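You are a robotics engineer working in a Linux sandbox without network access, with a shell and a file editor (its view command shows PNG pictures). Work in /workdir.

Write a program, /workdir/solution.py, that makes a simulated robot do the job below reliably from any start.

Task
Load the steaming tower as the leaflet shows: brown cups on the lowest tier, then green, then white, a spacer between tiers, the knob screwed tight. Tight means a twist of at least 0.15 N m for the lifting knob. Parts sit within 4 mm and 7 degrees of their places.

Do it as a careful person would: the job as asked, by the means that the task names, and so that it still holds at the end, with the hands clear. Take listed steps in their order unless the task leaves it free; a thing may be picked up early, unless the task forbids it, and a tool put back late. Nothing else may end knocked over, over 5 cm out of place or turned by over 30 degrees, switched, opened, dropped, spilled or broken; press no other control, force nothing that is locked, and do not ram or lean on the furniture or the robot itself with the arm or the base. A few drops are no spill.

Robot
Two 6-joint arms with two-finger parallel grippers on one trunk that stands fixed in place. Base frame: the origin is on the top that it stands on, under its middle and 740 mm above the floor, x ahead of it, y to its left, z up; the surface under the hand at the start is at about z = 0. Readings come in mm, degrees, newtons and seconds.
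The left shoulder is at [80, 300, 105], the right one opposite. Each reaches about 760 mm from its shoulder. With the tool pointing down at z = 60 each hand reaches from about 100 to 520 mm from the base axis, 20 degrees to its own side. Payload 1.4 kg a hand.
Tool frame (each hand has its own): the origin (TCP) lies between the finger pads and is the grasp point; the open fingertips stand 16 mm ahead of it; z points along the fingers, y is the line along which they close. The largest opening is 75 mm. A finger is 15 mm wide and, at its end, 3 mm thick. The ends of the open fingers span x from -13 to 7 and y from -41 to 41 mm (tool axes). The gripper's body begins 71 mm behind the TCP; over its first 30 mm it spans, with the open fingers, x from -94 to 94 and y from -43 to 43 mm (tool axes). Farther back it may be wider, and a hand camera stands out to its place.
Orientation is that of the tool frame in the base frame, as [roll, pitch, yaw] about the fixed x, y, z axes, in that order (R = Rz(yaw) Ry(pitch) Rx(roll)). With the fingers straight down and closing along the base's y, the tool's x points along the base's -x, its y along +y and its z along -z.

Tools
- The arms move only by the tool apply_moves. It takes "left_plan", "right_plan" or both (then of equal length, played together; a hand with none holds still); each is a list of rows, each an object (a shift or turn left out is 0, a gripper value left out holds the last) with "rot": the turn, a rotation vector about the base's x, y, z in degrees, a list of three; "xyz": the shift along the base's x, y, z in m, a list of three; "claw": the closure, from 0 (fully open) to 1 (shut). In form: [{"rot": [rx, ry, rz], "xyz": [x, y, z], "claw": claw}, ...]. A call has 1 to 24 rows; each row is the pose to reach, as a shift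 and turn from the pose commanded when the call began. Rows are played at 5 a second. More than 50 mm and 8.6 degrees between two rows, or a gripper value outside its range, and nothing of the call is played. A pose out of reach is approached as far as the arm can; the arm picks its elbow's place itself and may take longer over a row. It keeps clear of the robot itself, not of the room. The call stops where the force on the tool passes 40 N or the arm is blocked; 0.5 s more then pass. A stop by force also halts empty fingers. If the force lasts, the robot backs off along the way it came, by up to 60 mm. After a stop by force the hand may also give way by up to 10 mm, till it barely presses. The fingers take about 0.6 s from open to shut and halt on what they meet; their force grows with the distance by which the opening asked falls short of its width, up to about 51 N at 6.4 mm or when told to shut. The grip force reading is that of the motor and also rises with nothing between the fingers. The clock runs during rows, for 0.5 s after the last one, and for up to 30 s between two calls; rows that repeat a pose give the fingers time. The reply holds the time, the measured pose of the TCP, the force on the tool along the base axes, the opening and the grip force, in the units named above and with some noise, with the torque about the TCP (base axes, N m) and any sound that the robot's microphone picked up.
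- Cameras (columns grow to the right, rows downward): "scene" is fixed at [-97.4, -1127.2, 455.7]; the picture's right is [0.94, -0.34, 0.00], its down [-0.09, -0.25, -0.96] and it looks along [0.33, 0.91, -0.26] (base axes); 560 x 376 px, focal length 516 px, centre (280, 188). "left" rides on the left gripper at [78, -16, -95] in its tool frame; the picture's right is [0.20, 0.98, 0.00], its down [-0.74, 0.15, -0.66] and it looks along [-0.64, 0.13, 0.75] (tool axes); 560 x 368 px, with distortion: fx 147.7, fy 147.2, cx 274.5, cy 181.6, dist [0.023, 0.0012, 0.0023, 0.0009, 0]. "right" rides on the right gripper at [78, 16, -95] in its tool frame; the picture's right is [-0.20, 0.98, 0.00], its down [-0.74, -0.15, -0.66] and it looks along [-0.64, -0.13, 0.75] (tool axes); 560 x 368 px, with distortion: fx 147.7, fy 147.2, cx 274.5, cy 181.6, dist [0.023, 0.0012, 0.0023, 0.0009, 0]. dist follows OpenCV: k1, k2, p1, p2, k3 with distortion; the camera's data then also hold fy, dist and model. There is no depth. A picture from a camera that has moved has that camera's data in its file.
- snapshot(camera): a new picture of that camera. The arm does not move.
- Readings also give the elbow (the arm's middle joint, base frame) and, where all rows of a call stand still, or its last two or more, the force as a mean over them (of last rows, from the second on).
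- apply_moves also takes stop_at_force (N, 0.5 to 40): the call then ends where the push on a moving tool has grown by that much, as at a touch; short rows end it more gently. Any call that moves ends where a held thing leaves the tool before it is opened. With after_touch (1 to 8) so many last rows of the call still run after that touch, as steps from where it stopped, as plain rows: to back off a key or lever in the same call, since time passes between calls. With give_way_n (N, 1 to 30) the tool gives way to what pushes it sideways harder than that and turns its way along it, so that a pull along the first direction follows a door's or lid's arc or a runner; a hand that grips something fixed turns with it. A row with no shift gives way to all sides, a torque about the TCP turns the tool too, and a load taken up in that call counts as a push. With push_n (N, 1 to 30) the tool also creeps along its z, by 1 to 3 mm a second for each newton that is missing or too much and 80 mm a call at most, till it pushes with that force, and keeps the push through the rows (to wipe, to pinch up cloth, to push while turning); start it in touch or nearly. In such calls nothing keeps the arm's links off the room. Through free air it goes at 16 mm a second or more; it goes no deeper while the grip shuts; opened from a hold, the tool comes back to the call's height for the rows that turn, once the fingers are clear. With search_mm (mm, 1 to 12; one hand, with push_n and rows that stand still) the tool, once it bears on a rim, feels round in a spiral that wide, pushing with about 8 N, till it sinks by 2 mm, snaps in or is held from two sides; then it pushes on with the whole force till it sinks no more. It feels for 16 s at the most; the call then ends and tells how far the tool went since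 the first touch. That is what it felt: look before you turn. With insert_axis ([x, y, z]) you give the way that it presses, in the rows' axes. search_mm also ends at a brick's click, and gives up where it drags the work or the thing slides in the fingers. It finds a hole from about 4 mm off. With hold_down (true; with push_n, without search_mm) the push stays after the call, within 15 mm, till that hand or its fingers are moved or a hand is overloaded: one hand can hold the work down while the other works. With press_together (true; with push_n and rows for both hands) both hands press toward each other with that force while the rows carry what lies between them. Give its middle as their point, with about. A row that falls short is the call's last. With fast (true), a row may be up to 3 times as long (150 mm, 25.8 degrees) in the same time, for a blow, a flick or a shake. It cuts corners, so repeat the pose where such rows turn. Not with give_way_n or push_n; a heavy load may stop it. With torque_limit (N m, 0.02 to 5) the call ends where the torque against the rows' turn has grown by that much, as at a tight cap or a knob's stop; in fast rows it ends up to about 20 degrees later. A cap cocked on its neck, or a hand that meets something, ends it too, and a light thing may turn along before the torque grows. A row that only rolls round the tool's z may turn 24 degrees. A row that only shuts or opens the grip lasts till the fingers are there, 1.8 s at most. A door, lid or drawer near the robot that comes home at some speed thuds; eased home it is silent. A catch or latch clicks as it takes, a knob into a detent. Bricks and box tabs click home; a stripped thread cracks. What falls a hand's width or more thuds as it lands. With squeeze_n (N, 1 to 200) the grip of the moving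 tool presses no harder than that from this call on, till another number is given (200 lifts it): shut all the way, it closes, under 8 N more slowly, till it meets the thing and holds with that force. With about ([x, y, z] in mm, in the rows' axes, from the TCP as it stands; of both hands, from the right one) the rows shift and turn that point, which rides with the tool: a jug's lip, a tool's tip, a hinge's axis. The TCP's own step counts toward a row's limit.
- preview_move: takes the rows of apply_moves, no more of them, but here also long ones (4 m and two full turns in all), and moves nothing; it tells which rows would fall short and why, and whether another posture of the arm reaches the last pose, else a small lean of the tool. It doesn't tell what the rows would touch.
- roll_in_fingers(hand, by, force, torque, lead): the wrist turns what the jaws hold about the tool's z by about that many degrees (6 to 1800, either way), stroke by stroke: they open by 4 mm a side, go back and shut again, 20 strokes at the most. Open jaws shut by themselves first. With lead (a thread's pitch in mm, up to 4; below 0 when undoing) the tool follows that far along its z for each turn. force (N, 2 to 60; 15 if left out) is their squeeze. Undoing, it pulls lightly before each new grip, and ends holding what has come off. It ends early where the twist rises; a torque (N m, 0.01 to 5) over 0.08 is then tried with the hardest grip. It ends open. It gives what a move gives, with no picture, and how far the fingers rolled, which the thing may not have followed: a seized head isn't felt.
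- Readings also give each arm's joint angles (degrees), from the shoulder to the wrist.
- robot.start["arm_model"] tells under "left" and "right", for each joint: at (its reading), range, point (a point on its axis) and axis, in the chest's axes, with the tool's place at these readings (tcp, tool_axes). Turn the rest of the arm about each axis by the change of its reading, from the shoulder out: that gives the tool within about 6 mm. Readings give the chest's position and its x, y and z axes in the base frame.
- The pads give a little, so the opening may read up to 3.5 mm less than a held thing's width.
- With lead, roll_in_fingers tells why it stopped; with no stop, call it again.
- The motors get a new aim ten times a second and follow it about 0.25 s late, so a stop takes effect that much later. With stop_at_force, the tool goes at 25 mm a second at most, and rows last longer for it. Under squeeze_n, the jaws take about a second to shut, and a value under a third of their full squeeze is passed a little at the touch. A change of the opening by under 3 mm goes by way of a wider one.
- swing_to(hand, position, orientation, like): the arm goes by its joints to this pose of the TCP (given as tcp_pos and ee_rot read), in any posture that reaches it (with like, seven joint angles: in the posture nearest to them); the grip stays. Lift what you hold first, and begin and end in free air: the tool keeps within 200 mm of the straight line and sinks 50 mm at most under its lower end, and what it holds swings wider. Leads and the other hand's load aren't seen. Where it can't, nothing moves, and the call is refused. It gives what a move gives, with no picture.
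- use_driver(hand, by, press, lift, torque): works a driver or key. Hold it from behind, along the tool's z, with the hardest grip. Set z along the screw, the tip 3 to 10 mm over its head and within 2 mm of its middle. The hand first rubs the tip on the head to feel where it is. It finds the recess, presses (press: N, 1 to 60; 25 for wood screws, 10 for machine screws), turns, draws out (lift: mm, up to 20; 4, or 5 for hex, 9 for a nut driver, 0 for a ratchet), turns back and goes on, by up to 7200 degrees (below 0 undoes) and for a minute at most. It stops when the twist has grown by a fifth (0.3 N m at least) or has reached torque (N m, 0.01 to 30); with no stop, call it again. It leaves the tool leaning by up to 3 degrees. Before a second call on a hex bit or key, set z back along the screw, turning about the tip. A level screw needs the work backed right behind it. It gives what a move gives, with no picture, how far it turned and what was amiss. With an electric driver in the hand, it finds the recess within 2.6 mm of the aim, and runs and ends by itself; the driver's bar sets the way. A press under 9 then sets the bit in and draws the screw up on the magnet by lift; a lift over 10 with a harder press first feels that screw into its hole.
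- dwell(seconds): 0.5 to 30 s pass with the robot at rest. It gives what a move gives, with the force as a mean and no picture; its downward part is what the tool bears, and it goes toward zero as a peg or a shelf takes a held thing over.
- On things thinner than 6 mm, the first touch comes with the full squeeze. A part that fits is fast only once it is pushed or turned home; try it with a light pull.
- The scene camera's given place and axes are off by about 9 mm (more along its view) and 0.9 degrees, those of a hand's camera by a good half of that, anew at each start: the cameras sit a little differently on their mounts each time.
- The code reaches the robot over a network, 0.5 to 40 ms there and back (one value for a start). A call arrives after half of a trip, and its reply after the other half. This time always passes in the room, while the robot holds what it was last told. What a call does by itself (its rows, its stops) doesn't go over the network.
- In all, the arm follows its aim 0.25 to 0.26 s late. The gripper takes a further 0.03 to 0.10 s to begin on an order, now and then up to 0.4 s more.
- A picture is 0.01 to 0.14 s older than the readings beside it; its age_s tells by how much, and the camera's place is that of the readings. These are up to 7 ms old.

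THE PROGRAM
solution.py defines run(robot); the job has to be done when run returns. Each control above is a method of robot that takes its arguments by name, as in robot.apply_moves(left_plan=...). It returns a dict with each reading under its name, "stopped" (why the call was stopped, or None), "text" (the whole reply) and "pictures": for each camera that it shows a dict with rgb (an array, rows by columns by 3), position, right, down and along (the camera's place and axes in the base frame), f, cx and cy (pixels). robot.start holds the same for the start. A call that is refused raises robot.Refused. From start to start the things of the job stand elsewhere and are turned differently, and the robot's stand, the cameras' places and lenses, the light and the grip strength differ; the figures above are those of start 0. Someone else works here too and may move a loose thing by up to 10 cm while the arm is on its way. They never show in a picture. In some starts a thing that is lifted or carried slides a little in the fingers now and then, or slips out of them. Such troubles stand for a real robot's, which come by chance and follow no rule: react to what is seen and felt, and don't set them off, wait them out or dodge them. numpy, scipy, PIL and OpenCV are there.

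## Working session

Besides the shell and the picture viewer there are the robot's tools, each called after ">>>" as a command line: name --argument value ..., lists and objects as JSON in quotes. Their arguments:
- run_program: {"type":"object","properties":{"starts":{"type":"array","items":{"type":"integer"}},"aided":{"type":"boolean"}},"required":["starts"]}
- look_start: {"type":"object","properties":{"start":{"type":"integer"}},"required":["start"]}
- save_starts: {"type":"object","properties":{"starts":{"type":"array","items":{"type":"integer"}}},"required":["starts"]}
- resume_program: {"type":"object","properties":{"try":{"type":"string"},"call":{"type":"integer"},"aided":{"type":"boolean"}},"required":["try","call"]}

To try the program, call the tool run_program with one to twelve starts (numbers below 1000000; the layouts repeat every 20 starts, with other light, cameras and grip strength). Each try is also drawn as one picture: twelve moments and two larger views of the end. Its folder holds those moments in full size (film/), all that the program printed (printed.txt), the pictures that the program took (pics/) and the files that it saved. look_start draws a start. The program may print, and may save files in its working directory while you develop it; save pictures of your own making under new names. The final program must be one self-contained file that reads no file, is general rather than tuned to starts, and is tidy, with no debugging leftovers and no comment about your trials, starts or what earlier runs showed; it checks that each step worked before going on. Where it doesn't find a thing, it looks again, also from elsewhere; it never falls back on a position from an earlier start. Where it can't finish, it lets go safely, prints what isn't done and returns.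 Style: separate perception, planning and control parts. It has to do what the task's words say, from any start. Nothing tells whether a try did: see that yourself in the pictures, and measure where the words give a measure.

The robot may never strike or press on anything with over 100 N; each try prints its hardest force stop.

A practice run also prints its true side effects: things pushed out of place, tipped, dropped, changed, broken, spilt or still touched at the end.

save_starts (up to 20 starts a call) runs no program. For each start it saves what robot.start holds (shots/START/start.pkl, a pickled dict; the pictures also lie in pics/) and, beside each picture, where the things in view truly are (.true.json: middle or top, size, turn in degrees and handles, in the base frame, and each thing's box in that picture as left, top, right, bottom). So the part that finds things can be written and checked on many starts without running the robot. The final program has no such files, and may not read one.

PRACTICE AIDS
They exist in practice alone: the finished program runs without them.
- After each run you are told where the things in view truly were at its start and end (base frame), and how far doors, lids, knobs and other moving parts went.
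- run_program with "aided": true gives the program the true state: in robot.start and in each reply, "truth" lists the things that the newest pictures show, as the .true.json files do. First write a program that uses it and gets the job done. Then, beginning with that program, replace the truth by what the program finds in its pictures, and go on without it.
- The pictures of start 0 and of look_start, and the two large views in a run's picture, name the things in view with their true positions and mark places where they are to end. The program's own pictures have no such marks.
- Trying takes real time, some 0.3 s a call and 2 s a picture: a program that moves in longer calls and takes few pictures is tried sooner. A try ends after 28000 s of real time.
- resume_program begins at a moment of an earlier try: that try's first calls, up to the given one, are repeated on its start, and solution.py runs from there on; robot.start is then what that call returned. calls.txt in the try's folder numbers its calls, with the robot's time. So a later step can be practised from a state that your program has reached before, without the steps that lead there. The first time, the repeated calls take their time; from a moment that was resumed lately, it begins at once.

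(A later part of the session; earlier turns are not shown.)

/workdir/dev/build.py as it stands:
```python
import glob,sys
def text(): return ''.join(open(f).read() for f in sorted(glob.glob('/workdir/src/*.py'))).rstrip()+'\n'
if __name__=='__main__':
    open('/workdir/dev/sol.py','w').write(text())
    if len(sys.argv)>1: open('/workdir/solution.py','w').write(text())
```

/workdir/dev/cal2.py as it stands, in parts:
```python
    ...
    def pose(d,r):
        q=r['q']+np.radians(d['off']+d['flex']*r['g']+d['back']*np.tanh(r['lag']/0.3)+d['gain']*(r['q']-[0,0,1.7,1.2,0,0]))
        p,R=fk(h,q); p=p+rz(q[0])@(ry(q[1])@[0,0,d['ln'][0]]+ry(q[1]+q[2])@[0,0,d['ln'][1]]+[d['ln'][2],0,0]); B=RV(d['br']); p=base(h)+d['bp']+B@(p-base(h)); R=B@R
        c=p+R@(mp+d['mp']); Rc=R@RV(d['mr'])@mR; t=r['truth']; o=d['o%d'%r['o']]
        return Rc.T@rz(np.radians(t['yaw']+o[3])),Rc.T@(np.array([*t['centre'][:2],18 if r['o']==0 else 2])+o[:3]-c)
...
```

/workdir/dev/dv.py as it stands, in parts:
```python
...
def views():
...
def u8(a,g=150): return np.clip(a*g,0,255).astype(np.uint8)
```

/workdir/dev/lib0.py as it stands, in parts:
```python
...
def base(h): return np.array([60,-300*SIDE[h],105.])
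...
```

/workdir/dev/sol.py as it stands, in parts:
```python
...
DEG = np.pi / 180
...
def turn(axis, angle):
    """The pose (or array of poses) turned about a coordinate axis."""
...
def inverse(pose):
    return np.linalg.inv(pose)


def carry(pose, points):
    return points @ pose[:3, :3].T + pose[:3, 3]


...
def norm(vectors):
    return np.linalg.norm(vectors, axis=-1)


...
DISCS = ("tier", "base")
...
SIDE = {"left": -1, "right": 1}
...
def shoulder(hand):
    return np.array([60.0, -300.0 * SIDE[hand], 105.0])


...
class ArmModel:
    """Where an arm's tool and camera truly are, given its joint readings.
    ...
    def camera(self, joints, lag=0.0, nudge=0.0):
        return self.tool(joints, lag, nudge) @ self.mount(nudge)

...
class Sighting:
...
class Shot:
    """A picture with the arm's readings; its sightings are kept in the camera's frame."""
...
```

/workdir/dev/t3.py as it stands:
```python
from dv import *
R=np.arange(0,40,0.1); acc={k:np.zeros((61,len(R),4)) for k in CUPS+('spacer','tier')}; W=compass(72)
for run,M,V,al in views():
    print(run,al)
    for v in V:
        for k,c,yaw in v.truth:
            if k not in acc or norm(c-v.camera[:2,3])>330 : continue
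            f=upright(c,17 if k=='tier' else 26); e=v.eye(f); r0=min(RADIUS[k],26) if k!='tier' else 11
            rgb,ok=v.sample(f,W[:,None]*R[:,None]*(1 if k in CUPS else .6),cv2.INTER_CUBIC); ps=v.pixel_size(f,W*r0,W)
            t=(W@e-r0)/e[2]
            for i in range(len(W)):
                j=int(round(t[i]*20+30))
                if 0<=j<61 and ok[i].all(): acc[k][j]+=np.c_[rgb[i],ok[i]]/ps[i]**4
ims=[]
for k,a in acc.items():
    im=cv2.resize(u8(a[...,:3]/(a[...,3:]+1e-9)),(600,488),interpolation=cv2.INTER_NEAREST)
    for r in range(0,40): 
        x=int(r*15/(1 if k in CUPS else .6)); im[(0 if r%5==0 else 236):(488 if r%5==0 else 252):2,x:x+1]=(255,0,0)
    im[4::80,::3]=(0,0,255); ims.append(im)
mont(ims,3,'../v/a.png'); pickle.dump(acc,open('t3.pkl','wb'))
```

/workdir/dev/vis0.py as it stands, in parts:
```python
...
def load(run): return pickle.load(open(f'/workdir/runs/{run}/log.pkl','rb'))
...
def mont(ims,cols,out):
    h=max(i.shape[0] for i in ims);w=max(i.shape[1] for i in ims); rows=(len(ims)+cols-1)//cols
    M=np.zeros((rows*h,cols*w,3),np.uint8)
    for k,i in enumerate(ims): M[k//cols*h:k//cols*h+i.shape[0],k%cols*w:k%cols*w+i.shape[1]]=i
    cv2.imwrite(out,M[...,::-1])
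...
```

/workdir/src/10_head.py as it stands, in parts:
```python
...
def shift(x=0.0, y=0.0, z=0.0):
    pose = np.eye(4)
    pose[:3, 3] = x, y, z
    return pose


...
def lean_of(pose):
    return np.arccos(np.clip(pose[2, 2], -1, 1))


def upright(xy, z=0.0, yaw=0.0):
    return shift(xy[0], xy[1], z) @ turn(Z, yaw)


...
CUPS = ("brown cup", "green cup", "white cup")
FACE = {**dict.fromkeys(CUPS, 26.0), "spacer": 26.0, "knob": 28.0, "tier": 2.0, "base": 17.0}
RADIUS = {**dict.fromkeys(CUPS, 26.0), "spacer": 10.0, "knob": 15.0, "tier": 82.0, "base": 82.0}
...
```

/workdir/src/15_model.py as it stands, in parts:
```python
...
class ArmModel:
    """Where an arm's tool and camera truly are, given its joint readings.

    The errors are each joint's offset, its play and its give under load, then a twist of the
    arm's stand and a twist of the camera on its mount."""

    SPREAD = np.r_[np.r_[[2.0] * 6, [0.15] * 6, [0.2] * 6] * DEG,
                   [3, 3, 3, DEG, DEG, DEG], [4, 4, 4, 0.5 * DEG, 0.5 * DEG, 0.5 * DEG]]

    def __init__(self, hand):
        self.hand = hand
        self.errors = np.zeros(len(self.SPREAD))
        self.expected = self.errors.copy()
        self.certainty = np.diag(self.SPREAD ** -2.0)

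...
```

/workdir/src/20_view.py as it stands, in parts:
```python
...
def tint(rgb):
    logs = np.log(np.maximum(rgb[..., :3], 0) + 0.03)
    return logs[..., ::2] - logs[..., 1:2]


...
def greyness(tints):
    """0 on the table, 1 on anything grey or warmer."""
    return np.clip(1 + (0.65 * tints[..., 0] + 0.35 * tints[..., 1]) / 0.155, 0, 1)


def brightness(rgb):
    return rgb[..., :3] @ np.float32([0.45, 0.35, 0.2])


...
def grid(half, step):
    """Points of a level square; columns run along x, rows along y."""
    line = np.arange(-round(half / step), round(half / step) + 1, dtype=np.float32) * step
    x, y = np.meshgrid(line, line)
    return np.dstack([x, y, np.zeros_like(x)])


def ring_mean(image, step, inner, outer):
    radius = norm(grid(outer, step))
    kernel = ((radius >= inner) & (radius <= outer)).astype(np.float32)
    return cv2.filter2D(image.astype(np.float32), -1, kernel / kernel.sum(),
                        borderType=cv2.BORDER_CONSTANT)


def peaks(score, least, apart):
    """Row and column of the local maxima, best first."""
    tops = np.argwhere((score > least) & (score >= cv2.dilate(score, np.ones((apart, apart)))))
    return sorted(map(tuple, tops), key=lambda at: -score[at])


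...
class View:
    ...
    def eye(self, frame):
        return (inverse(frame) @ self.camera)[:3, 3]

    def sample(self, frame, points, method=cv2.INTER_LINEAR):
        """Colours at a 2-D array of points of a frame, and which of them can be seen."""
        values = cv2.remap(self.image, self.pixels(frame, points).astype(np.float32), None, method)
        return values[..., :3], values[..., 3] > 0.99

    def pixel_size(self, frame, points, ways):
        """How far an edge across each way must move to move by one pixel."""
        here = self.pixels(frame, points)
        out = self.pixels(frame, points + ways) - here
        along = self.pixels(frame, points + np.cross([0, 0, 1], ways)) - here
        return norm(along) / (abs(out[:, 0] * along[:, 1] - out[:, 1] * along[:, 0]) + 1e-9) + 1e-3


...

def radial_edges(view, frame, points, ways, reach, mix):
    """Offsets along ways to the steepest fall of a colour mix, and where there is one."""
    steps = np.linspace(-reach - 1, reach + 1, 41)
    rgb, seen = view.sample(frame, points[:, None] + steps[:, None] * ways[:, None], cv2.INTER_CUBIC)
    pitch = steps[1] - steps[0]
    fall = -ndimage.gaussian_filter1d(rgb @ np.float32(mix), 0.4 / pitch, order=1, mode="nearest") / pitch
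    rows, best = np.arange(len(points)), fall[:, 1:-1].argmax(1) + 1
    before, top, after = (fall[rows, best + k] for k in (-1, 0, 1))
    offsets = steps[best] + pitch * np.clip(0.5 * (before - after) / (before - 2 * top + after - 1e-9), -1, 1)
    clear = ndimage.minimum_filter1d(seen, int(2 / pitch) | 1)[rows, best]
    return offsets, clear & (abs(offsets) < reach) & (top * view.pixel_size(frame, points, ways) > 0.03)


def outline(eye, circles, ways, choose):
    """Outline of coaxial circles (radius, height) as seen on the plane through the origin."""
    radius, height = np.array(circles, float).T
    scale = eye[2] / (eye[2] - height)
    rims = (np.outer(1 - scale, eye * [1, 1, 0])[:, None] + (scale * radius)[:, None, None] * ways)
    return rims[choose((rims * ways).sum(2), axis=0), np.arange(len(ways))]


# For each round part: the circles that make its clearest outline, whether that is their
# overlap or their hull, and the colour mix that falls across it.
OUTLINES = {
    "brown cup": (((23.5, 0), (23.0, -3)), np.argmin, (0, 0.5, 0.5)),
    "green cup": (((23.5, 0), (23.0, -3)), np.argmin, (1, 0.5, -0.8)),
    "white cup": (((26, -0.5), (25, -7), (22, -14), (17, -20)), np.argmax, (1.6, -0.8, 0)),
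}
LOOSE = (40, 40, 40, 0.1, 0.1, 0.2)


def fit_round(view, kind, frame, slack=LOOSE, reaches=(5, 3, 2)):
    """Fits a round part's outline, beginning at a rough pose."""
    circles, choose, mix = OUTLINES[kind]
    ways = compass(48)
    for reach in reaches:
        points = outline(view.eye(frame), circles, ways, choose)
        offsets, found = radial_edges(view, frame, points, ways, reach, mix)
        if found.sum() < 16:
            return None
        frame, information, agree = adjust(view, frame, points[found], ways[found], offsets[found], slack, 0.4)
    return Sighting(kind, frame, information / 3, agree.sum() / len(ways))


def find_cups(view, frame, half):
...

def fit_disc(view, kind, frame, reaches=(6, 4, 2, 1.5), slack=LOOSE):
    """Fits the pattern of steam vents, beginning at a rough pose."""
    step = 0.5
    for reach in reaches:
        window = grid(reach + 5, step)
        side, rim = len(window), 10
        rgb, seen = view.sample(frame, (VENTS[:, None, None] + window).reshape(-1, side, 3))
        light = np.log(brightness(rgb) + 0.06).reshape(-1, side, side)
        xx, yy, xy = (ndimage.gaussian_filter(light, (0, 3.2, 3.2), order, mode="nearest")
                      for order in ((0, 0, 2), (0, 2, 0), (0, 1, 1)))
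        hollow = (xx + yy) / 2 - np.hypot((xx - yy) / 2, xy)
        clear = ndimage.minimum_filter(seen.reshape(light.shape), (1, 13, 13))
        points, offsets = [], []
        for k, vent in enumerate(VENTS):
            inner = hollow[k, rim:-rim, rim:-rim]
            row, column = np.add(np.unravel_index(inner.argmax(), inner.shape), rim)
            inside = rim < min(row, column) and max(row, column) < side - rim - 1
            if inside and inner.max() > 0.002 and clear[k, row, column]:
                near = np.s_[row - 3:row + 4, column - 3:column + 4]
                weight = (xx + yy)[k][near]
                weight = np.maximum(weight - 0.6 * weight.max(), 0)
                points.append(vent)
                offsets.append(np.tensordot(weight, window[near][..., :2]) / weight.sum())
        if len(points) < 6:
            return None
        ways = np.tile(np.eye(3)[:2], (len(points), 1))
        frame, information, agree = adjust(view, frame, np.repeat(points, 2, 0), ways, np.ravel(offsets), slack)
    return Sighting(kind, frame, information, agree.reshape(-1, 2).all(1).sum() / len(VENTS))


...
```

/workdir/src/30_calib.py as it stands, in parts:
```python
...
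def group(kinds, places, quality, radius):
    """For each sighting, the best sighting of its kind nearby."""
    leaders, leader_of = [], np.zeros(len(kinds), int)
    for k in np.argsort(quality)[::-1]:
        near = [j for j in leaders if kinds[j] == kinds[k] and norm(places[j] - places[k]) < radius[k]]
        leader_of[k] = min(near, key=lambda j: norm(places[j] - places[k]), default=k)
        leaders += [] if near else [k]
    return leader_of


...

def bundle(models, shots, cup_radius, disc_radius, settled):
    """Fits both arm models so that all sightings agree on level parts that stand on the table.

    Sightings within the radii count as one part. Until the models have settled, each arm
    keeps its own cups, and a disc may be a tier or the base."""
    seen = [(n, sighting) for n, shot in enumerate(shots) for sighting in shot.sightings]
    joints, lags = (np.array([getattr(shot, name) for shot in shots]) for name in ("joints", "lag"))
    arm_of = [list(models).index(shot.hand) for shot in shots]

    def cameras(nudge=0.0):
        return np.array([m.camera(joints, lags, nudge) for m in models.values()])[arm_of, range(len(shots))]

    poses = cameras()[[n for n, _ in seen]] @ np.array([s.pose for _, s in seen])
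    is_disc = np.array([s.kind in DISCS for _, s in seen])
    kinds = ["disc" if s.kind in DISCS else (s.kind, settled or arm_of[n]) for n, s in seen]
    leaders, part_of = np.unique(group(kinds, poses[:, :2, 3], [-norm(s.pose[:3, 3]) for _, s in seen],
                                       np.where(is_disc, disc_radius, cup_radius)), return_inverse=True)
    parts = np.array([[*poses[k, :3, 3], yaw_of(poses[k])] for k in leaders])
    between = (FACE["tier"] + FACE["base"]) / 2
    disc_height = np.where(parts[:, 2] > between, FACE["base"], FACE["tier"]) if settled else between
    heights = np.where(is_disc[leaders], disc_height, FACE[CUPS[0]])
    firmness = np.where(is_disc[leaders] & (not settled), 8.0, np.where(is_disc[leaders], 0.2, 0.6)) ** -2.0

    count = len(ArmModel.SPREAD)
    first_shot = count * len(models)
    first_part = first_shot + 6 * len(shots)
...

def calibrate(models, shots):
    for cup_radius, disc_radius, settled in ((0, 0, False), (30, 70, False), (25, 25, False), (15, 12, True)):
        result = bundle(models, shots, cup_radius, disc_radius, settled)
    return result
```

View /workdir/v/a.png

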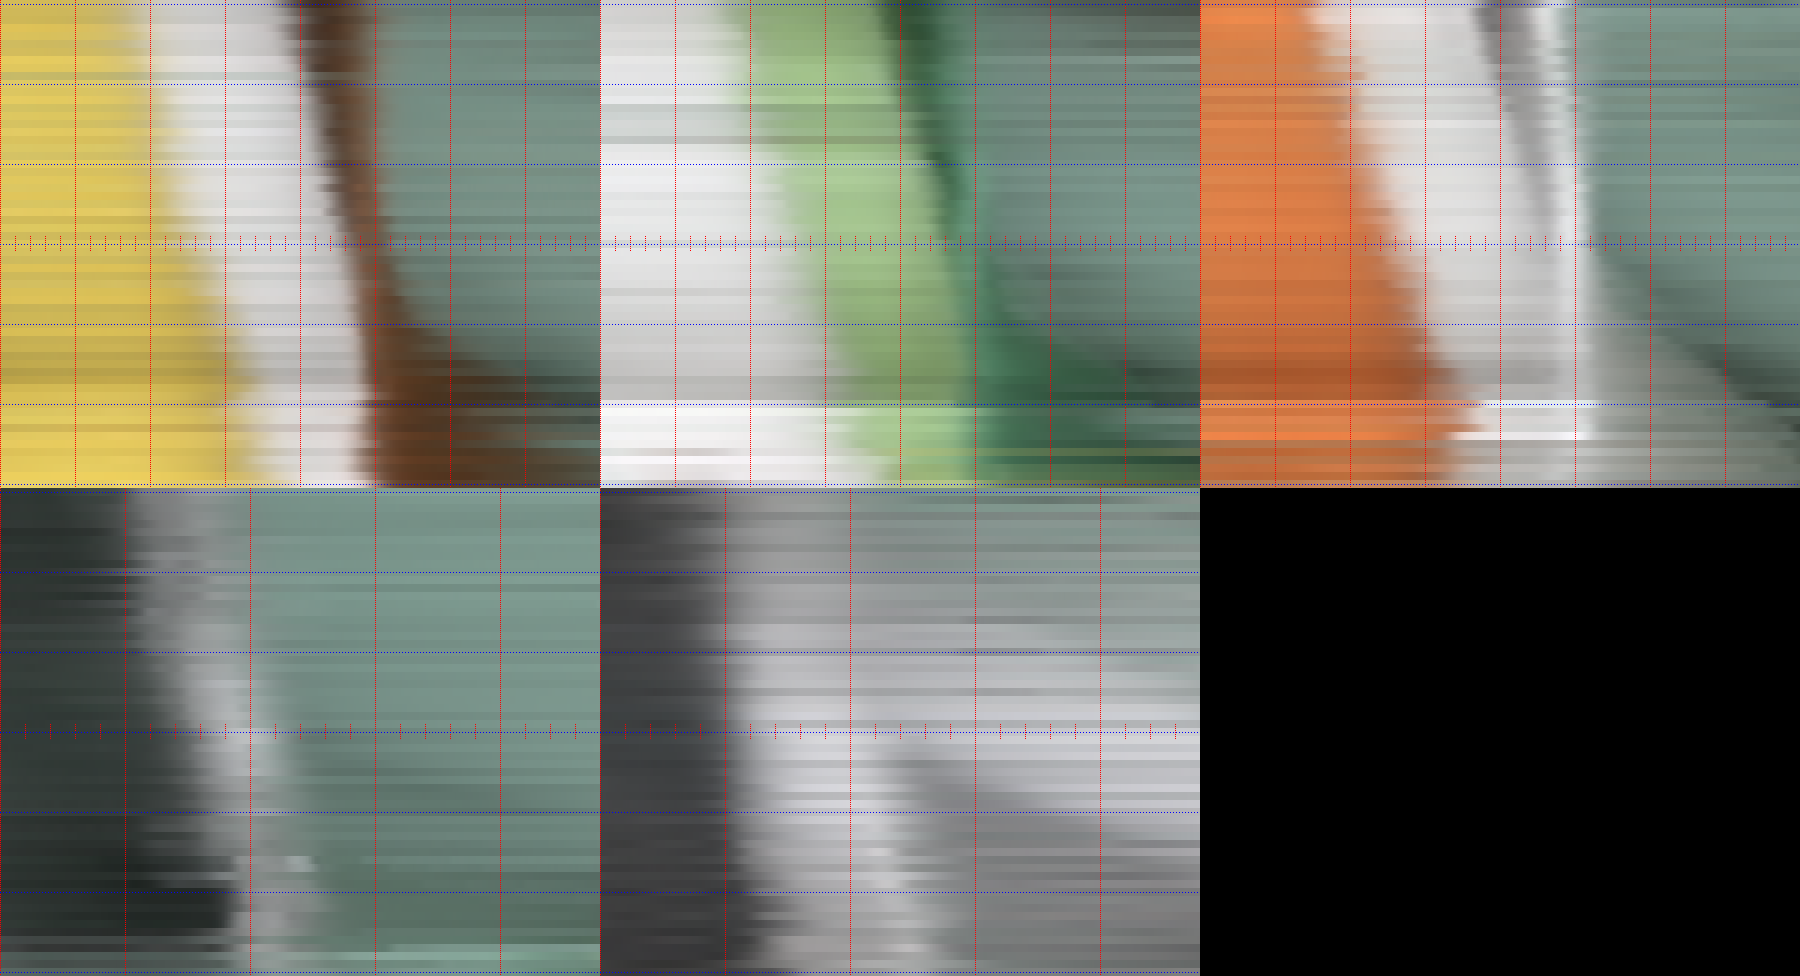

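```bash
cd /workdir/dev; python - <<'E'
import re
f='/workdir/src/30_calib.py'; s=open(f).read()
s=s.replace('''def bundle(models, shots, cup_radius, disc_radius, settled):''','''def bundle(models, shots, radius, settled):''')
s=s.replace('''    Sightings within the radii count as one part. Until the models have settled, each arm
    keeps its own cups, and a disc may be a tier or the base."""''','''    Sightings within the radius count as one part. Until the models have settled, each arm
    keeps its own parts, and a disc may be a tier or the base."""''')
s=s.replace('''    kinds = ["disc" if s.kind in DISCS else (s.kind, settled or arm_of[n]) for n, s in seen]
    leaders, part_of = np.unique(group(kinds, poses[:, :2, 3], [-norm(s.pose[:3, 3]) for _, s in seen],
                                       np.where(is_disc, disc_radius, cup_radius)), return_inverse=True)
''','''    kinds = [(s.kind, settled or arm_of[n]) for n, s in seen]
    nearness = [-norm(s.pose[:3, 3]) for _, s in seen]
    leaders, part_of = np.unique(group(kinds, poses[:, :2, 3], nearness, radius), return_inverse=True)
''').replace('radius[k]','radius')
s=s[:s.index('def calibrate')]+'''def align_arms(models, shots):
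    """Turns each arm about its first joint till both see the same parts in the same places."""
    angles = np.arange(-12, 12.1, 0.5) * DEG
    kinds, places = [], []
    for hand, model in models.items():
        seen = [(model.camera(shot.joints, shot.lag), s) for shot in shots if shot.hand == hand
                for s in shot.sightings]
        points = np.array([(camera @ s.pose)[:3, 3] for camera, s in seen])
        leaders = np.unique(group([s.kind for _, s in seen], points, [s.share for _, s in seen], 25))
        kinds.append(np.array([seen[k][1].kind for k in leaders]))
        places.append(np.array([carry(turn(Z, a), points[leaders] - shoulder(hand)) for a in angles])
                      + shoulder(hand))
    first, second = np.nonzero(kinds[0][:, None] == kinds[1])
    agreement = np.exp(-(norm(places[0][:, None, first] - places[1][None, :, second]) / 15) ** 2).sum(2)
    agreement -= 10 * np.add.outer(angles ** 2, angles ** 2)
    for model, k in zip(models.values(), np.unravel_index(agreement.argmax(), agreement.shape)):
        model.errors[0] += angles[k]


def calibrate(models, shots):
    for radius in (0, 30):
        bundle(models, shots, radius, settled=False)
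    align_arms(models, shots)
    for radius in (25, 15):
        result = bundle(models, shots, radius, settled=True)
    return result

'''
open(f,'w').write(s)
E
python build.py; python t2.py | head -12; time python t4.py;  python t3.py >/dev/null
```

```text
006_start20 0.7s 27 [1 1 1 1 2 3 3 4] [0.35 0.21 0.36 0.07 0.09 0.13]
006_start22 0.6s 18 [1 1 3 5 5 7 8 8] [0.31 0.29 0.26 0.09 0.1  0.09]
006_start24 0.7s 18 [ 1  1  1  7  8  8  9 10] [0.28 0.2  0.18 0.07 0.07 0.09]
006_start26 0.7s 19 [1 1 3 3 5 8 9 9] [0.31 0.19 0.26 0.06 0.07 0.08]
006_start27 0.7s 19 [1 1 2 2 5 6 6 7] [0.25 0.3  0.2  0.08 0.08 0.06]
006_start28 0.7s 19 [1 1 5 6 6 7 8 9] [0.28 0.22 0.22 0.06 0.07 0.07]
006_start31 0.7s 18 [ 1  1  1  6  7  8  9 10] [0.27 0.22 0.22 0.08 0.09 0.08]
006_start34 0.6s 17 [ 2  2  5  7  8  8  9 10] [0.3  0.33 0.36 0.09 0.08 0.1 ]
006_start36 0.7s 20 [1 1 1 2 3 7 8 8] [0.27 0.25 0.2  0.08 0.08 0.07]
006_start38 0.7s 21 [1 1 1 1 1 1 6 7] [0.26 0.22 0.24 0.05 0.07 0.05]
[-0.11  0.2  -0.12 -0.52 -0.12 -0.2   0.13  0.04  0.    0.01  0.11  0.04  0.    0.04  0.08  0.16  0.    0.    0.03 -0.02 -0.5  -0.2  -0.79 -0.03 -0.19  0.84  0.55 -0.    0.13  0.1 ]
[2.47 0.35 0.35 1.88 1.21 2.26 0.04 0.04 0.03 0.04 0.03 0.04 0.   0.01 0.06 0.09 0.   0.   3.11 1.96 1.52 0.15 0.35 0.62 2.78 2.19 4.85 0.3  0.21 0.23]
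006_start20 left 43 chi 2.16 [ 0.83 -2.04 -2.52] [0.1  0.1  0.17 0.05 0.06 0.06]
006_start20 right 6 chi 4.68 [ 0.    0.   -1.85] [0.02 0.04 0.02 0.01 0.01 0.01]
006_start22 left 24 chi 3.40 [ 0.47 -1.47 -1.52] [0.1  0.09 0.09 0.04 0.06 0.04]
006_start22 right 93 chi 3.06 [ 0.83 -1.   -1.29] [0.31 0.2  0.24 0.06 0.08 0.08]
006_start24 left 37 chi 2.53 [ 0.93 -1.26 -1.5 ] [0.1  0.09 0.1  0.05 0.04 0.05]
006_start24 right 88 chi 1.55 [ 0.51 -1.65 -1.95] [0.23 0.13 0.15 0.04 0.07 0.04]
006_start26 left 53 chi 2.39 [ 0.73 -1.63 -1.69] [0.26 0.07 0.22 0.05 0.07 0.07]
006_start26 right 75 chi 2.08 [ 1.97 -0.67 -0.8 ] [0.08 0.1  0.14 0.04 0.05 0.05]
006_start27 left 31 chi 2.35 [ 0.53 -1.62 -0.74] [0.1  0.09 0.16 0.05 0.05 0.05]
006_start27 right 102 chi 3.77 [ 1.09 -1.03 -1.5 ] [0.25 0.32 0.18 0.06 0.09 0.06]
006_start28 left 59 chi 1.49 [ 0.78 -1.88 -1.71] [0.14 0.07 0.11 0.03 0.05 0.05]
006_start28 right 80 chi 2.05 [ 1.21 -0.46 -0.56] [0.21 0.11 0.11 0.03 0.06 0.04]
006_start31 left 37 chi 1.52 [ 0.8  -1.61 -1.93] [0.09 0.07 0.11 0.04 0.04 0.05]
006_start31 right 91 chi 1.79 [ 1.14 -0.97 -1.83] [0.22 0.11 0.2  0.04 0.07 0.06]
006_start34 left 48 chi 2.60 [ 0.66 -1.72 -2.01] [0.18 0.1  0.13 0.04 0.05 0.06]
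006_start34 right 70 chi 1.81 [ 1.12 -0.98 -0.95] [0.18 0.18 0.16 0.05 0.1  0.09]
006_start36 left 41 chi 2.37 [ 1.45 -0.6  -0.78] [0.16 0.13 0.16 0.06 0.06 0.06]
006_start36 right 85 chi 1.46 [ 0.81 -1.24 -1.47] [0.25 0.16 0.12 0.05 0.07 0.05]
006_start38 left 35 chi 2.13 [ 0.69 -1.57 -1.7 ] [0.12 0.08 0.1  0.04 0.05 0.04]
006_start38 right 89 chi 1.67 [ 0.73 -1.54 -1.79] [0.21 0.14 0.22 0.04 0.06 0.05]
[-0.02  0.29  0.03 -0.61 -0.13 -0.2   0.13  0.04  0.02  0.02  0.11  0.04  0.    0.04  0.07  0.13 -0.    0.   -1.91  0.01 -1.05 -0.05 -0.96 -0.01 -0.25  0.85  0.54 -0.02  0.14  0.11]
[0.3  0.4  0.36 1.82 1.19 2.27 0.04 0.04 0.03 0.03 0.04 0.04 0.   0.02 0.08 0.08 0.   0.   7.84 1.94 1.72 0.1  0.43 0.07 2.74 2.08 4.72 0.3  0.2  0.22]
real	0m23.560s
user	0m23.603s
sys	0m0.076s
```

```bash
cd /workdir/dev; python - <<'E'
from dv import *
out=pickle.load(open('t1.pkl','rb')); res=pickle.load(open('t4.pkl','rb')); U=np.r_[[1/DEG]*18,1,1,1,[1/DEG]*3,1,1,1,[1/DEG]*3]
for run in list(res)[:10]:
    for h in SIDE: print(run[-2:],h[0],np.delete(res[run][0][h].errors*U,range(6,18)))
V=out['006_start20']
shots=[Shot(v['h'],None,v['q'],v['q']-v['qc'],75,[Sighting(s.kind,inverse(v['cam'])@s.pose,s.information,s.share) for s in v['S']]) for v in V]
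M={h:ArmModel(h) for h in SIDE}
for r in (0,30):
    bundle(M,shots,r,False); print(np.delete(M['right'].errors*U,range(6,18)))
print(V[20]['truth'][0],V[5]['truth'][0]);
for n in (4,5,20,21):
    print([(s.kind,(M[shots[n].hand].camera(shots[n].joints)@s.pose)[:3,3].round()) for s in shots[n].sightings])
E
```

```text
20 l [-0.16  0.52  0.36  0.67 -0.35 -1.95  5.15  1.2   0.65 -0.03 -1.2  -0.04  2.23 -3.46  3.28 -0.1  -0.11 -0.36]
20 r [-0.53  0.69  0.15  2.99 -0.75  0.25 10.45 -0.88  1.85 -0.1  -1.94 -0.13 -0.66 -0.5  -3.89  0.02  0.2   0.21]
22 l [  0.57  -0.76  -0.19  -3.88   1.43   0.35 -16.52   0.62  -0.12   0.02  -0.07   0.14  -0.56   2.01   2.98  -0.24   0.19   0.21]
22 r [ 0.24  1.26 -0.11  2.06  1.58  1.9   8.86  0.7  -2.12  0.22 -1.91  0.06  0.7  -0.93  6.28 -0.03  0.23  0.34]
24 l [ -0.03   0.32  -0.06  -2.91  -0.08  -0.73 -10.58   0.31   1.83  -0.12  -0.98  -0.01   1.15  -0.7  -11.27  -0.18   0.22   0.11]
24 r [-0.35  0.42 -0.27 -1.37 -1.81 -1.71 -4.96 -1.07 -1.96 -0.14 -1.17 -0.09  2.38  2.   -1.29 -0.1   0.1  -0.16]
26 l [ -0.09   0.21  -0.66  -1.88  -0.56   1.01 -12.43  -0.3   -2.29   0.11  -0.58  -0.02  -1.1    4.69   7.71   0.44  -0.16  -0.04]
26 r [ 0.27  0.49  0.09 -0.8   1.03  2.09 -2.89 -0.89  0.32 -0.06 -0.62  0.07  0.66  2.36 -3.02 -0.47  0.03  0.17]
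27 l [-0.01 -0.05  0.15 -1.18 -0.17  0.11 -4.02  0.61 -1.29 -0.13 -0.79 -0.    1.89  1.44  6.91  0.54  0.37  0.23]
27 r [-0.47  0.35  0.95  1.23 -2.14  5.92  6.73 -5.78 -4.59 -0.21 -1.23 -0.12 -2.37  3.22 -2.5  -0.05 -0.25  0.38]
28 l [-0.16  0.5  -0.18 -1.8  -0.89 -1.97 -8.17  0.24 -1.85 -0.06 -0.84 -0.04 -0.85  1.77  3.93 -0.03  0.58  0.36]
28 r [-0.21  0.03  0.12 -0.63 -1.34  0.61 -1.17 -1.85  0.23 -0.17 -0.72 -0.05  0.48  0.77 -6.58 -0.47  0.16  0.15]
31 l [-0.23  0.75 -0.14 -0.73 -1.56 -2.07 -2.78 -0.6  -3.31 -0.08 -1.01 -0.06 -8.    0.09  4.62  0.27  0.3   0.44]
31 r [-0.37  0.01  0.17  1.82 -0.92  0.41  9.43 -0.78 -1.62 -0.14 -0.73 -0.09  3.37  0.03 -2.97 -0.08  0.01 -0.12]
34 l [ 0.11  0.25 -0.6  -1.71  0.6   0.89 -8.16 -0.17 -1.28  0.04 -0.69  0.03 -1.72  3.42 -0.24  0.41  0.23  0.34]
34 r [ 0.21  0.51  0.    0.35  0.84 -2.49  3.47  2.3  -2.25 -0.09 -1.41  0.05 -1.76 -0.36 -0.61  0.23 -0.1  -0.22]
36 l [ 0.44 -0.21 -0.15 -3.03  1.38 -2.27 -9.92  2.29  1.7   0.03 -0.59  0.11 -5.31  3.95  0.65 -0.14  0.25  0.25]
36 r [ 0.35  0.14  0.53 -1.21  2.07 -0.39 -2.06  3.   -0.5   0.06 -0.93  0.09  3.36  0.57  5.42  0.   -0.03 -0.19]
38 l [-0.19  0.26  0.5  -1.92 -1.01 -5.4  -6.55  3.   -1.48 -0.12 -0.96 -0.05 -1.02 -2.75 -0.98  0.21  0.45  0.  ]
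38 r [ 0.12  0.15 -0.09  1.74  0.12  1.43  8.   -1.78 -2.88 -0.08 -0.92  0.03  2.17 -0.64  2.36 -0.62  0.09  0.11]
[ 8.31 -0.26 -0.1   3.51 -1.18 -0.53  0.   -0.01  1.93 -0.33 -0.51  2.08 -2.55  0.69 -5.9   0.32 -0.18 -0.1 ]
[12.1  -0.43 -0.42  3.79 -0.67  0.21  0.37 -0.64 -2.19 -0.3  -0.39  3.03  1.2   2.83 -4.76  0.46  0.03 -0.01]
{'name': 'tower base', 'centre': [234.0, 51.0, 66.0], 'size': [164.0, 164.0, 132.0], 'yaw': 90.0, 'tilt': 0, 'foot_top_z': [0.0, 132.0]} {'name': 'tower base', 'centre': [234.0, 51.0, 66.0], 'size': [164.0, 164.0, 132.0], 'yaw': 90.0, 'tilt': 0, 'foot_top_z': [0.0, 132.0]}
[('brown cup', array([206., -87.,  28.])), ('brown cup', array([ 418., -192.,   19.])), ('brown cup', array([ 508., -195.,   14.])), ('green cup', array([ 168., -288.,   26.])), ('green cup', array([ 330., -184.,   24.])), ('white cup', array([380., -20.,  19.])), ('white cup', array([ 189., -181.,   25.])), ('tier', array([228.,  48.,  20.])), ('tier', array([423., 236.,   3.]))]
[('brown cup', array([ 411., -183.,   28.])), ('brown cup', array([ 496., -187.,   24.])), ('green cup', array([ 330., -187.,   23.])), ('white cup', array([368., -13.,  27.])), ('white cup', array([412., -97.,  26.])), ('tier', array([422., 236.,   5.]))]
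[('brown cup', array([356., -95.,  26.])), ('brown cup', array([436., -72.,  24.])), ('green cup', array([412.,  17.,  22.])), ('green cup', array([ 520., -107.,   28.])), ('white cup', array([331., -11.,  26.])), ('white cup', array([280.,  61.,  20.])), ('tier', array([119.,  81.,  20.]))]
[('brown cup', array([357., -95.,  28.])), ('brown cup', array([437., -72.,  25.])), ('green cup', array([412.,  18.,  22.])), ('green cup', array([ 532., -108.,   22.])), ('green cup', array([ 279., -115.,   22.])), ('white cup', array([275.,  62.,  23.])), ('white cup', array([ 419., -204.,   27.])), ('white cup', array([337., -10.,  27.])), ('tier', array([257., 314.,   3.])), ('tier', array([120.,  81.,  20.]))]
```

```bash
cd /workdir/dev; cat > ed.py <<'E'
def sub(f,*pairs):
    f='/workdir/src/'+f if not f.startswith('/') else f; s=open(f).read()
    for a,b in zip(pairs[::2],pairs[1::2]):
        assert s.count(a)==1,(s.count(a),a); s=s.replace(a,b)
    open(f,'w').write(s)
def cut(f,a,b,new=''):
    f='/workdir/src/'+f if not f.startswith('/') else f; s=open(f).read(); i=s.index(a); j=s.index(b,i+1) if b else len(s)
    open(f,'w').write(s[:i]+new+s[j:])
E
python - <<'E'
from ed import *
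cut('30_calib.py','def align_arms',None,'''def calibrate(models, shots):
    for radius, settled in ((0, False), (30, False), (40, True), (15, True)):
        result = bundle(models, shots, radius, settled)
    return result

''')
cut('15_model.py','    SPREAD =','    def __init__','''    SPREAD = np.r_[np.r_[0.5, 0.7, 0.7, 2.5, 2.0, 2.5, [0.1] * 6, [0.15] * 6] * DEG,
                   10, 4, 3, np.r_[0.3, 1.2, 0.2] * DEG, 4, 4, 5, [0.5 * DEG] * 3]

''')
sub('20_view.py','''ways[found], offsets[found], slack, 0.4)
''','''ways[found], offsets[found],
                                           (*slack[:5], 0), blur=0.4)
    information[5] = information[:, 5] = 0
''')
sub('10_head.py','"base": 17.0','"base": 18.0')
E
python build.py; python t1.py >/dev/null; python t2.py | head -12; python t4.py | tail -2;  python t3.py >/dev/null
```

```text
006_start20 0.6s 21 [1 1 1 1 2 3 4 7] [0.36 0.26 0.37 0.05 0.09 0.14]
006_start22 0.6s 19 [1 1 1 3 5 5 6 8] [0.26 0.28 0.26 0.09 0.1  0.08]
006_start24 0.6s 16 [ 2  7  8  8  9  9 10 11] [0.27 0.2  0.24 0.08 0.07 0.07]
006_start26 0.6s 17 [ 2  5  5  8  9  9  9 10] [0.29 0.16 0.26 0.07 0.07 0.07]
006_start27 0.6s 22 [1 1 1 1 1 1 1 5] [0.26 0.3  0.18 0.08 0.08 0.06]
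006_start28 0.7s 19 [1 1 1 3 6 8 8 9] [0.28 0.21 0.2  0.05 0.08 0.09]
006_start31 0.6s 19 [1 1 1 1 6 7 8 9] [0.26 0.21 0.23 0.09 0.08 0.07]
006_start34 0.6s 18 [ 1  1  1  5  7  7  8 10] [0.29 0.29 0.36 0.07 0.08 0.08]
006_start36 0.6s 23 [1 1 1 1 1 1 1 2] [0.25 0.24 0.25 0.07 0.09 0.08]
006_start38 0.6s 21 [1 1 1 1 1 1 6 8] [0.26 0.23 0.26 0.06 0.07 0.06]
[-0.21  0.27 -0.05 -0.55 -0.11 -0.2   0.11  0.03 -0.01  0.01  0.1   0.04 -0.    0.04  0.06  0.1  -0.   -0.    0.16 -0.01 -0.3  -0.19 -0.77 -0.03 -0.17  1.1   0.21 -0.    0.13  0.11]
[0.25 0.34 0.2  1.92 1.2  2.31 0.03 0.04 0.02 0.03 0.02 0.04 0.   0.01 0.06 0.06 0.   0.   5.09 1.61 1.28 0.12 0.36 0.04 2.74 2.25 4.89 0.31 0.2  0.22]
[ 0.01  0.27  0.05 -0.58 -0.11 -0.21  0.12  0.03  0.01  0.01  0.11  0.04 -0.    0.04  0.07  0.09 -0.   -0.   -1.73 -0.02 -1.68 -0.04 -0.9   0.   -0.11  1.25  0.24 -0.    0.13  0.1 ]
[0.3  0.38 0.19 1.91 1.2  2.31 0.03 0.03 0.02 0.03 0.02 0.03 0.   0.01 0.05 0.06 0.   0.   8.43 1.94 1.52 0.1  0.37 0.05 2.71 2.2  4.94 0.32 0.2  0.21]
```

View /workdir/v/a.png

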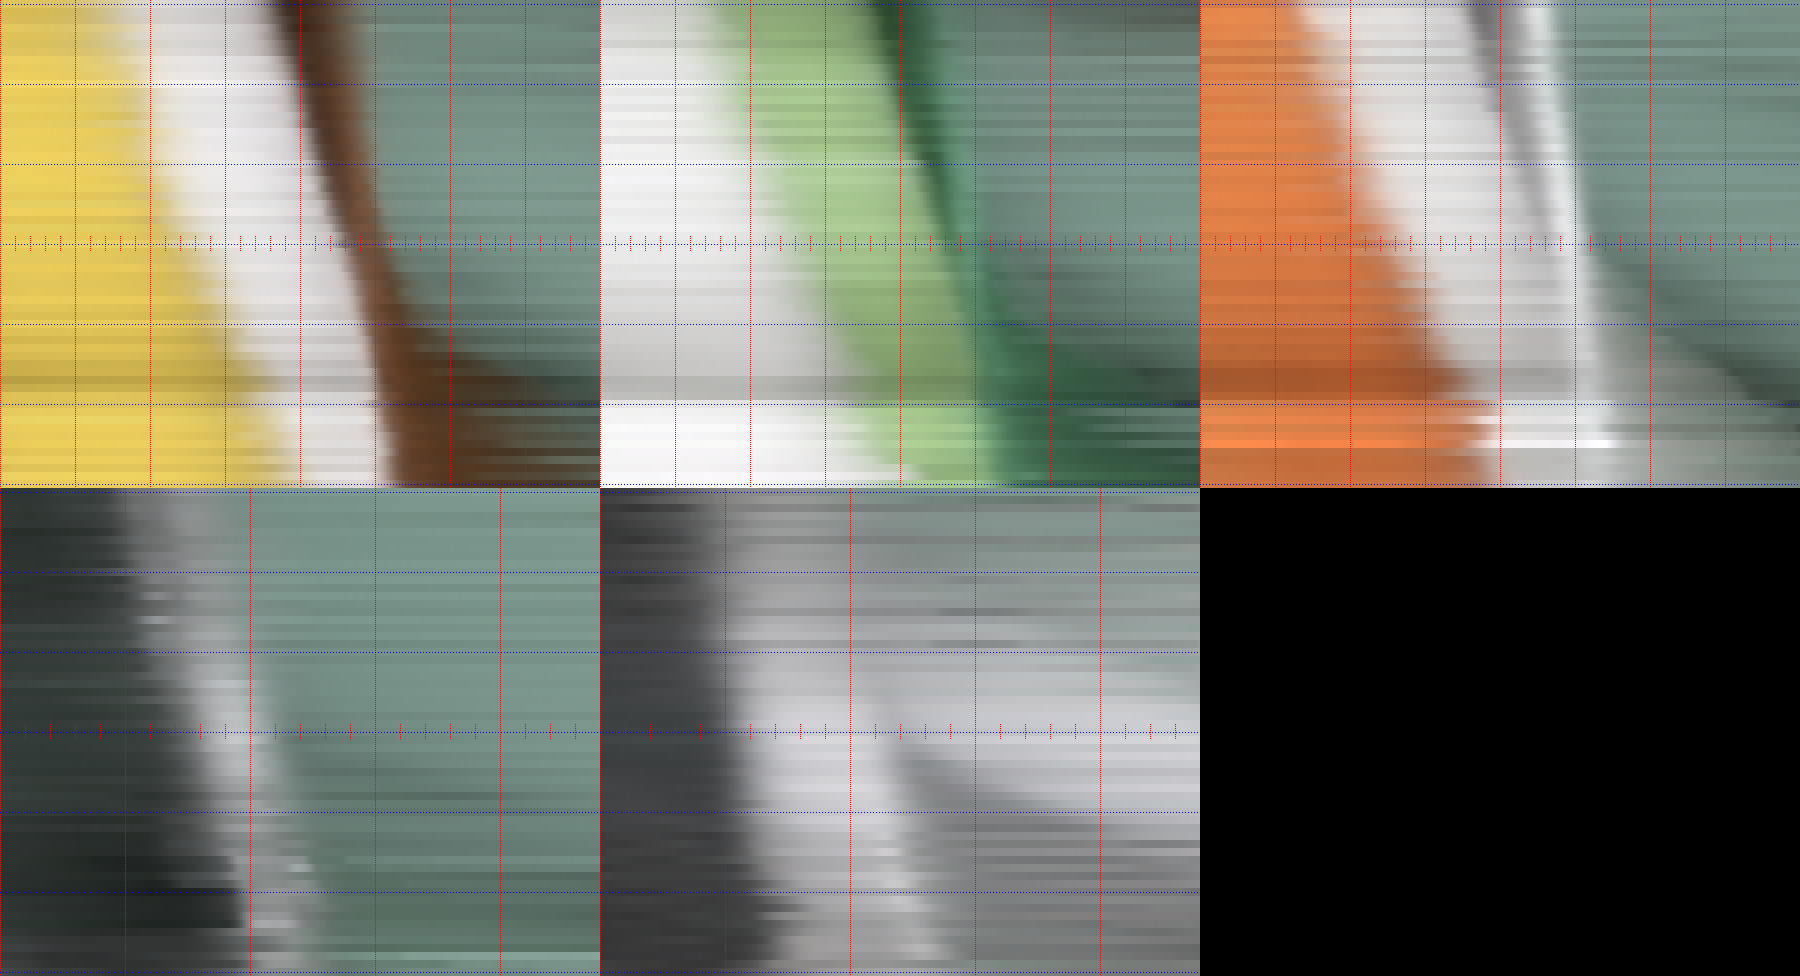

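```bash
cd /workdir/dev; python - <<'E'
from ed import *
sub('10_head.py','"tier": 2.0, "base": 18.0','"tier": 3.3, "base": 19.3')
cut('20_view.py','def radial_edges','def outline','''def radial_edges(view, frame, points, ways, reach, mix, order=1):
    """Offsets along ways to a colour mix's steepest fall (order 1) or sharpest ridge (order 2),
    and where there is one."""
    steps = np.linspace(-reach - 1.5, reach + 1.5, 41)
    rgb, seen = view.sample(frame, points[:, None] + steps[:, None] * ways[:, None], cv2.INTER_CUBIC)
    pitch, levels = steps[1] - steps[0], rgb @ np.float32(mix)
    levels -= levels.mean(1, keepdims=True)
    mark = -ndimage.gaussian_filter1d(levels, 0.4 * order / pitch, order=order, mode="nearest")
    rows, best = np.arange(len(points)), mark[:, 1:-1].argmax(1) + 1
    before, top, after = (mark[rows, best + k] for k in (-1, 0, 1))
    offsets = steps[best] + pitch * np.clip(0.5 * (before - after) / (before - 2 * top + after - 1e-9), -1, 1)
    clear = ndimage.minimum_filter1d(seen, int(2 / pitch) | 1)[rows, best]
    strong = top * (view.pixel_size(frame, points, ways) / pitch) ** order > 0.03 / order ** 2
    return offsets, clear & strong & (abs(offsets) < reach)


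''')
cut('20_view.py','# For each round','LOOSE =','''# For each round part: the circles that make its clearest outline, whether that is their
# overlap or their hull, the colour mix that marks it, and whether as an edge or a ridge.
OUTLINES = {
    "brown cup": (((24.3, -0.2), (23.2, -1.9)), np.argmin, (0, 0.5, 0.5), 1),
    "green cup": (((24.3, -0.2), (23.2, -1.9)), np.argmin, (1, 0.5, -0.8), 1),
    "white cup": (((25.9, -0.5),), np.argmax, (1, 0, 0), 1),
    "spacer": (((9.2, -0.5),), np.argmax, (1, 0, 0), 2),
    "knob": (((14.5, -2), (14.5, -12), (8, -28)), np.argmax, (0, -1, 0), 1),
}
''')
sub('20_view.py','circles, choose, mix =','circles, choose, mix, order =','ways, reach, mix)\n        if','ways, reach, mix, order)\n        if',
'def fit_disc(','''def find_spacers(view, frame, half):
    """Spacers: a grey ring round a dark bore, with the table or its mirror image all round."""
    step, points = 1.5, grid(half, 1.5)
    rgb, seen = view.sample(frame, points)
    grey, light = greyness(tint(rgb)), np.log(rgb[..., 0] + 0.1)
    ring = ring_mean(light, step, 7.5, 10.5)
    score = (np.clip(ring - ring_mean(light, step, 0, 6), 0, 0.6)
             * np.clip(ring_mean(grey, step, 7, 10.5) - 1.5 * ring_mean(grey * seen, step, 14, 20), 0, 1)
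             * (ring > ring_mean(light, step, 14, 20) - 0.25) * (ring_mean(seen, step, 0, 12) > 0.99))
    spacers = [fit_round(view, "spacer", frame @ shift(*points[at]), LEVEL, (3, 2))
               for at in peaks(score, 0.08, 15)[:6]]
    return [spacer for spacer in spacers if spacer and spacer.share > 0.6]


def find_knobs(view, frame, half):
    """Knobs: a round black head with little else that is black near it."""
    step, points = 2.0, grid(half, 2.0)
    rgb, seen = view.sample(frame @ shift(z=-8), points)
    light = brightness(rgb)
    around = ring_mean(light * seen, step, 26, 40) / (ring_mean(seen, step, 26, 40) + 1e-3)
    black = (light < 0.6 * around) & (norm(tint(rgb)) < 0.25)
    score = ring_mean(black & seen, step, 0, 15) - 2 * ring_mean((light < 0.4) & seen, step, 28, 36)
    knobs = [fit_round(view, "knob", frame @ shift(*points[at]), LEVEL, (6, 4, 3))
             for at in peaks(score, 0.5, 15)[:6]]
    return [knob for knob in knobs if knob and knob.share > 0.7]


def fit_disc(''','LOOSE = (40, 40, 40, 0.1, 0.1, 0.2)','LOOSE, LEVEL = (40, 40, 40, 0.1, 0.1, 0.2), (40, 40, 0, 0, 0, 0.2)')
E
python build.py; python t1.py >/dev/null; python t2.py | tail -12; python t4.py | tail -5; cat > t5.py <<'E'
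from dv import *
st={};ims=[];ki=[]
for run,M,V,al in views():
    K=[];S=[];fp=0
    for v in V:
        c=v.camera[:3,3]+v.camera[:3,2]*120
        for s in find_spacers(v,upright(c,26),330):
            d=min([norm(t[1]-s.pose[:2,3]) for t in v.truth if t[0]=='spacer']+[99])
            if d<8: st.setdefault(('spacer',v.tag),[]).append([d,0,s.share]); S.append(s.pose[:2,3])
            else: fp+=1; ims.append(u8(v.sample(s.pose,grid(40,.5))[0]))
        kn=find_knobs(v,upright(c,28),330); K+=[(s,v) for s in kn]
        for k,c,yaw in v.truth:
            if k in CUPS and norm(c-v.camera[:2,3])<(250 if v.tag=='survey' else 150):
                s=fit_round(v,k,upright(c+[2,-2],26)); s2=fit_round(v,k,upright(c+[2,-2],26),LEVEL)
                if s and s2 and s.share>.65: st.setdefault((k,v.tag),[]).append([norm(s2.pose[:2,3]-c),s.pose[2,3]-26,lean_of(s.pose)/DEG,s2.share])
    g=group([0]*len(S),S,np.zeros(len(S)),10); P=[s.pose[:2,3] for s,v in K]; gk=group([0]*len(K),P,np.zeros(len(K)),6); u,n=np.unique(gk,return_counts=True)
    print(run,'spacers',np.unique(g,return_counts=True)[1],'fp',fp,'knobs',[(P[a].round(),int(b)) for a,b in zip(u,n)])
    best=sorted([K[i] for i in np.flatnonzero(gk==u[n.argmax()])],key=lambda a:norm(a[1].eye(a[0].pose)))[:2]; ki+=[u8(v.sample(s.pose,grid(40,.5),cv2.INTER_CUBIC)[0],220) for s,v in best]
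for k,v in st.items(): print(k,len(v),np.percentile(v,[10,50,90],axis=0).T.ravel())
mont(ki+ims[:20],10,'../v/a.png')
E
python t5.py
```

```text
green cup 0 40 [ 1.46 25.91  0.86  0.99] [0.75 0.27 2.31 0.1 ]
green cup 200 121 [ 1.49 25.89  1.32  1.  ] [0.81 0.26 2.5  0.07]
green cup 320 115 [ 1.54 25.69  0.76  1.  ] [0.86 0.24 0.64 0.08]
green cup 400 136 [ 2.22 25.69  0.76  0.96] [1.19 0.28 0.88 0.09]
white cup 0 40 [ 0.37 26.1   3.44  0.81] [1.44 0.48 4.48 0.11]
white cup 200 167 [-0.27 25.97  2.33  0.96] [1.1  0.7  5.1  0.09]
white cup 320 152 [-0.35 26.05  1.86  0.89] [1.23 0.59 3.65 0.09]
white cup 400 80 [-0.17 26.05  2.53  0.84] [1.28 0.55 3.78 0.1 ]
brown cup 0 70 [ 0.95 26.06  0.77  1.  ] [0.43 0.18 0.38 0.09]
brown cup 200 198 [ 0.72 26.06  0.78  1.  ] [0.73 0.19 1.48 0.08]
brown cup 320 121 [ 0.91 25.99  0.62  1.  ] [0.69 0.17 0.62 0.08]
brown cup 400 88 [ 1.66 25.99  0.65  1.  ] [1.17 0.17 0.84 0.07]
006_start36 right 82 chi 1.37 [-0.22 -0.32 -0.63] [0.26 0.15 0.12 0.04 0.08 0.05]
006_start38 left 35 chi 2.12 [-0.3  -0.5  -0.98] [0.14 0.08 0.11 0.04 0.05 0.04]
006_start38 right 91 chi 1.26 [-0.19 -0.24 -0.5 ] [0.2  0.12 0.17 0.03 0.07 0.06]
[-0.    0.32  0.03 -0.56 -0.12 -0.22  0.12  0.03  0.01  0.02  0.11  0.03  0.    0.04  0.06  0.1   0.    0.   -1.73 -0.05 -0.84 -0.03 -0.91 -0.   -0.05  1.44 -0.02 -0.    0.12  0.09]
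[0.29 0.38 0.19 1.94 1.19 2.31 0.03 0.03 0.02 0.02 0.02 0.03 0.   0.01 0.05 0.06 0.   0.   8.44 1.96 1.62 0.1  0.37 0.05 2.76 2.12 4.83 0.31 0.2  0.21]
006_start20 spacers [ 8 14] fp 3 knobs [(array([446.,  82.]), 15)]
006_start22 spacers [10 10] fp 2 knobs [(array([ 425., -188.]), 12)]
006_start24 spacers [11 12] fp 0 knobs [(array([373., -54.]), 1), (array([486., -88.]), 9)]
006_start26 spacers [8 6] fp 0 knobs [(array([468.,  96.]), 18)]
006_start27 spacers [11 12] fp 2 knobs [(array([ 479., -193.]), 14)]
006_start28 spacers [10  9] fp 2 knobs [(array([465., 189.]), 14), (array([ 421., -163.]), 1)]
006_start31 spacers [9 9] fp 1 knobs [(array([477.,  66.]), 19)]
006_start34 spacers [12 14] fp 2 knobs [(array([441., 123.]), 21)]
006_start36 spacers [12 10] fp 0 knobs [(array([443., -76.]), 14), (array([360., -45.]), 1)]
006_start38 spacers [9 9] fp 0 knobs [(array([476.,   7.]), 17)]
('spacer', 'survey') 161 [0.23 0.61 1.13 0.   0.   0.   0.94 1.   1.  ]
('brown cup', 'survey') 194 [ 0.09  0.31  0.63 -3.32 -1.96 -0.79  0.33  0.71  1.66  0.92  1.    1.  ]
('white cup', 'survey') 151 [ 0.24  0.63  1.23 -1.44  0.36  2.63  0.3   1.2   8.27  0.79  0.96  1.  ]
('spacer', 'close') 44 [0.49 1.06 2.12 0.   0.   0.   0.67 0.81 0.95]
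('green cup', 'survey') 139 [ 0.18  0.52  0.95 -5.91 -4.24 -2.01  0.4   1.27  4.07  0.83  1.    1.  ]
('brown cup', 'close') 56 [ 0.09  0.24  0.59 -1.9  -1.31 -0.66  0.36  0.92  1.22  0.76  1.    1.  ]
('green cup', 'close') 35 [ 0.1   0.33  0.83 -2.94 -1.86 -1.04  0.46  0.92  1.66  0.8   0.98  1.  ]
('white cup', 'close') 30 [ 0.19  0.46  1.02 -1.53 -0.51  0.95  0.34  0.95  5.75  0.75  0.86  0.98]
```

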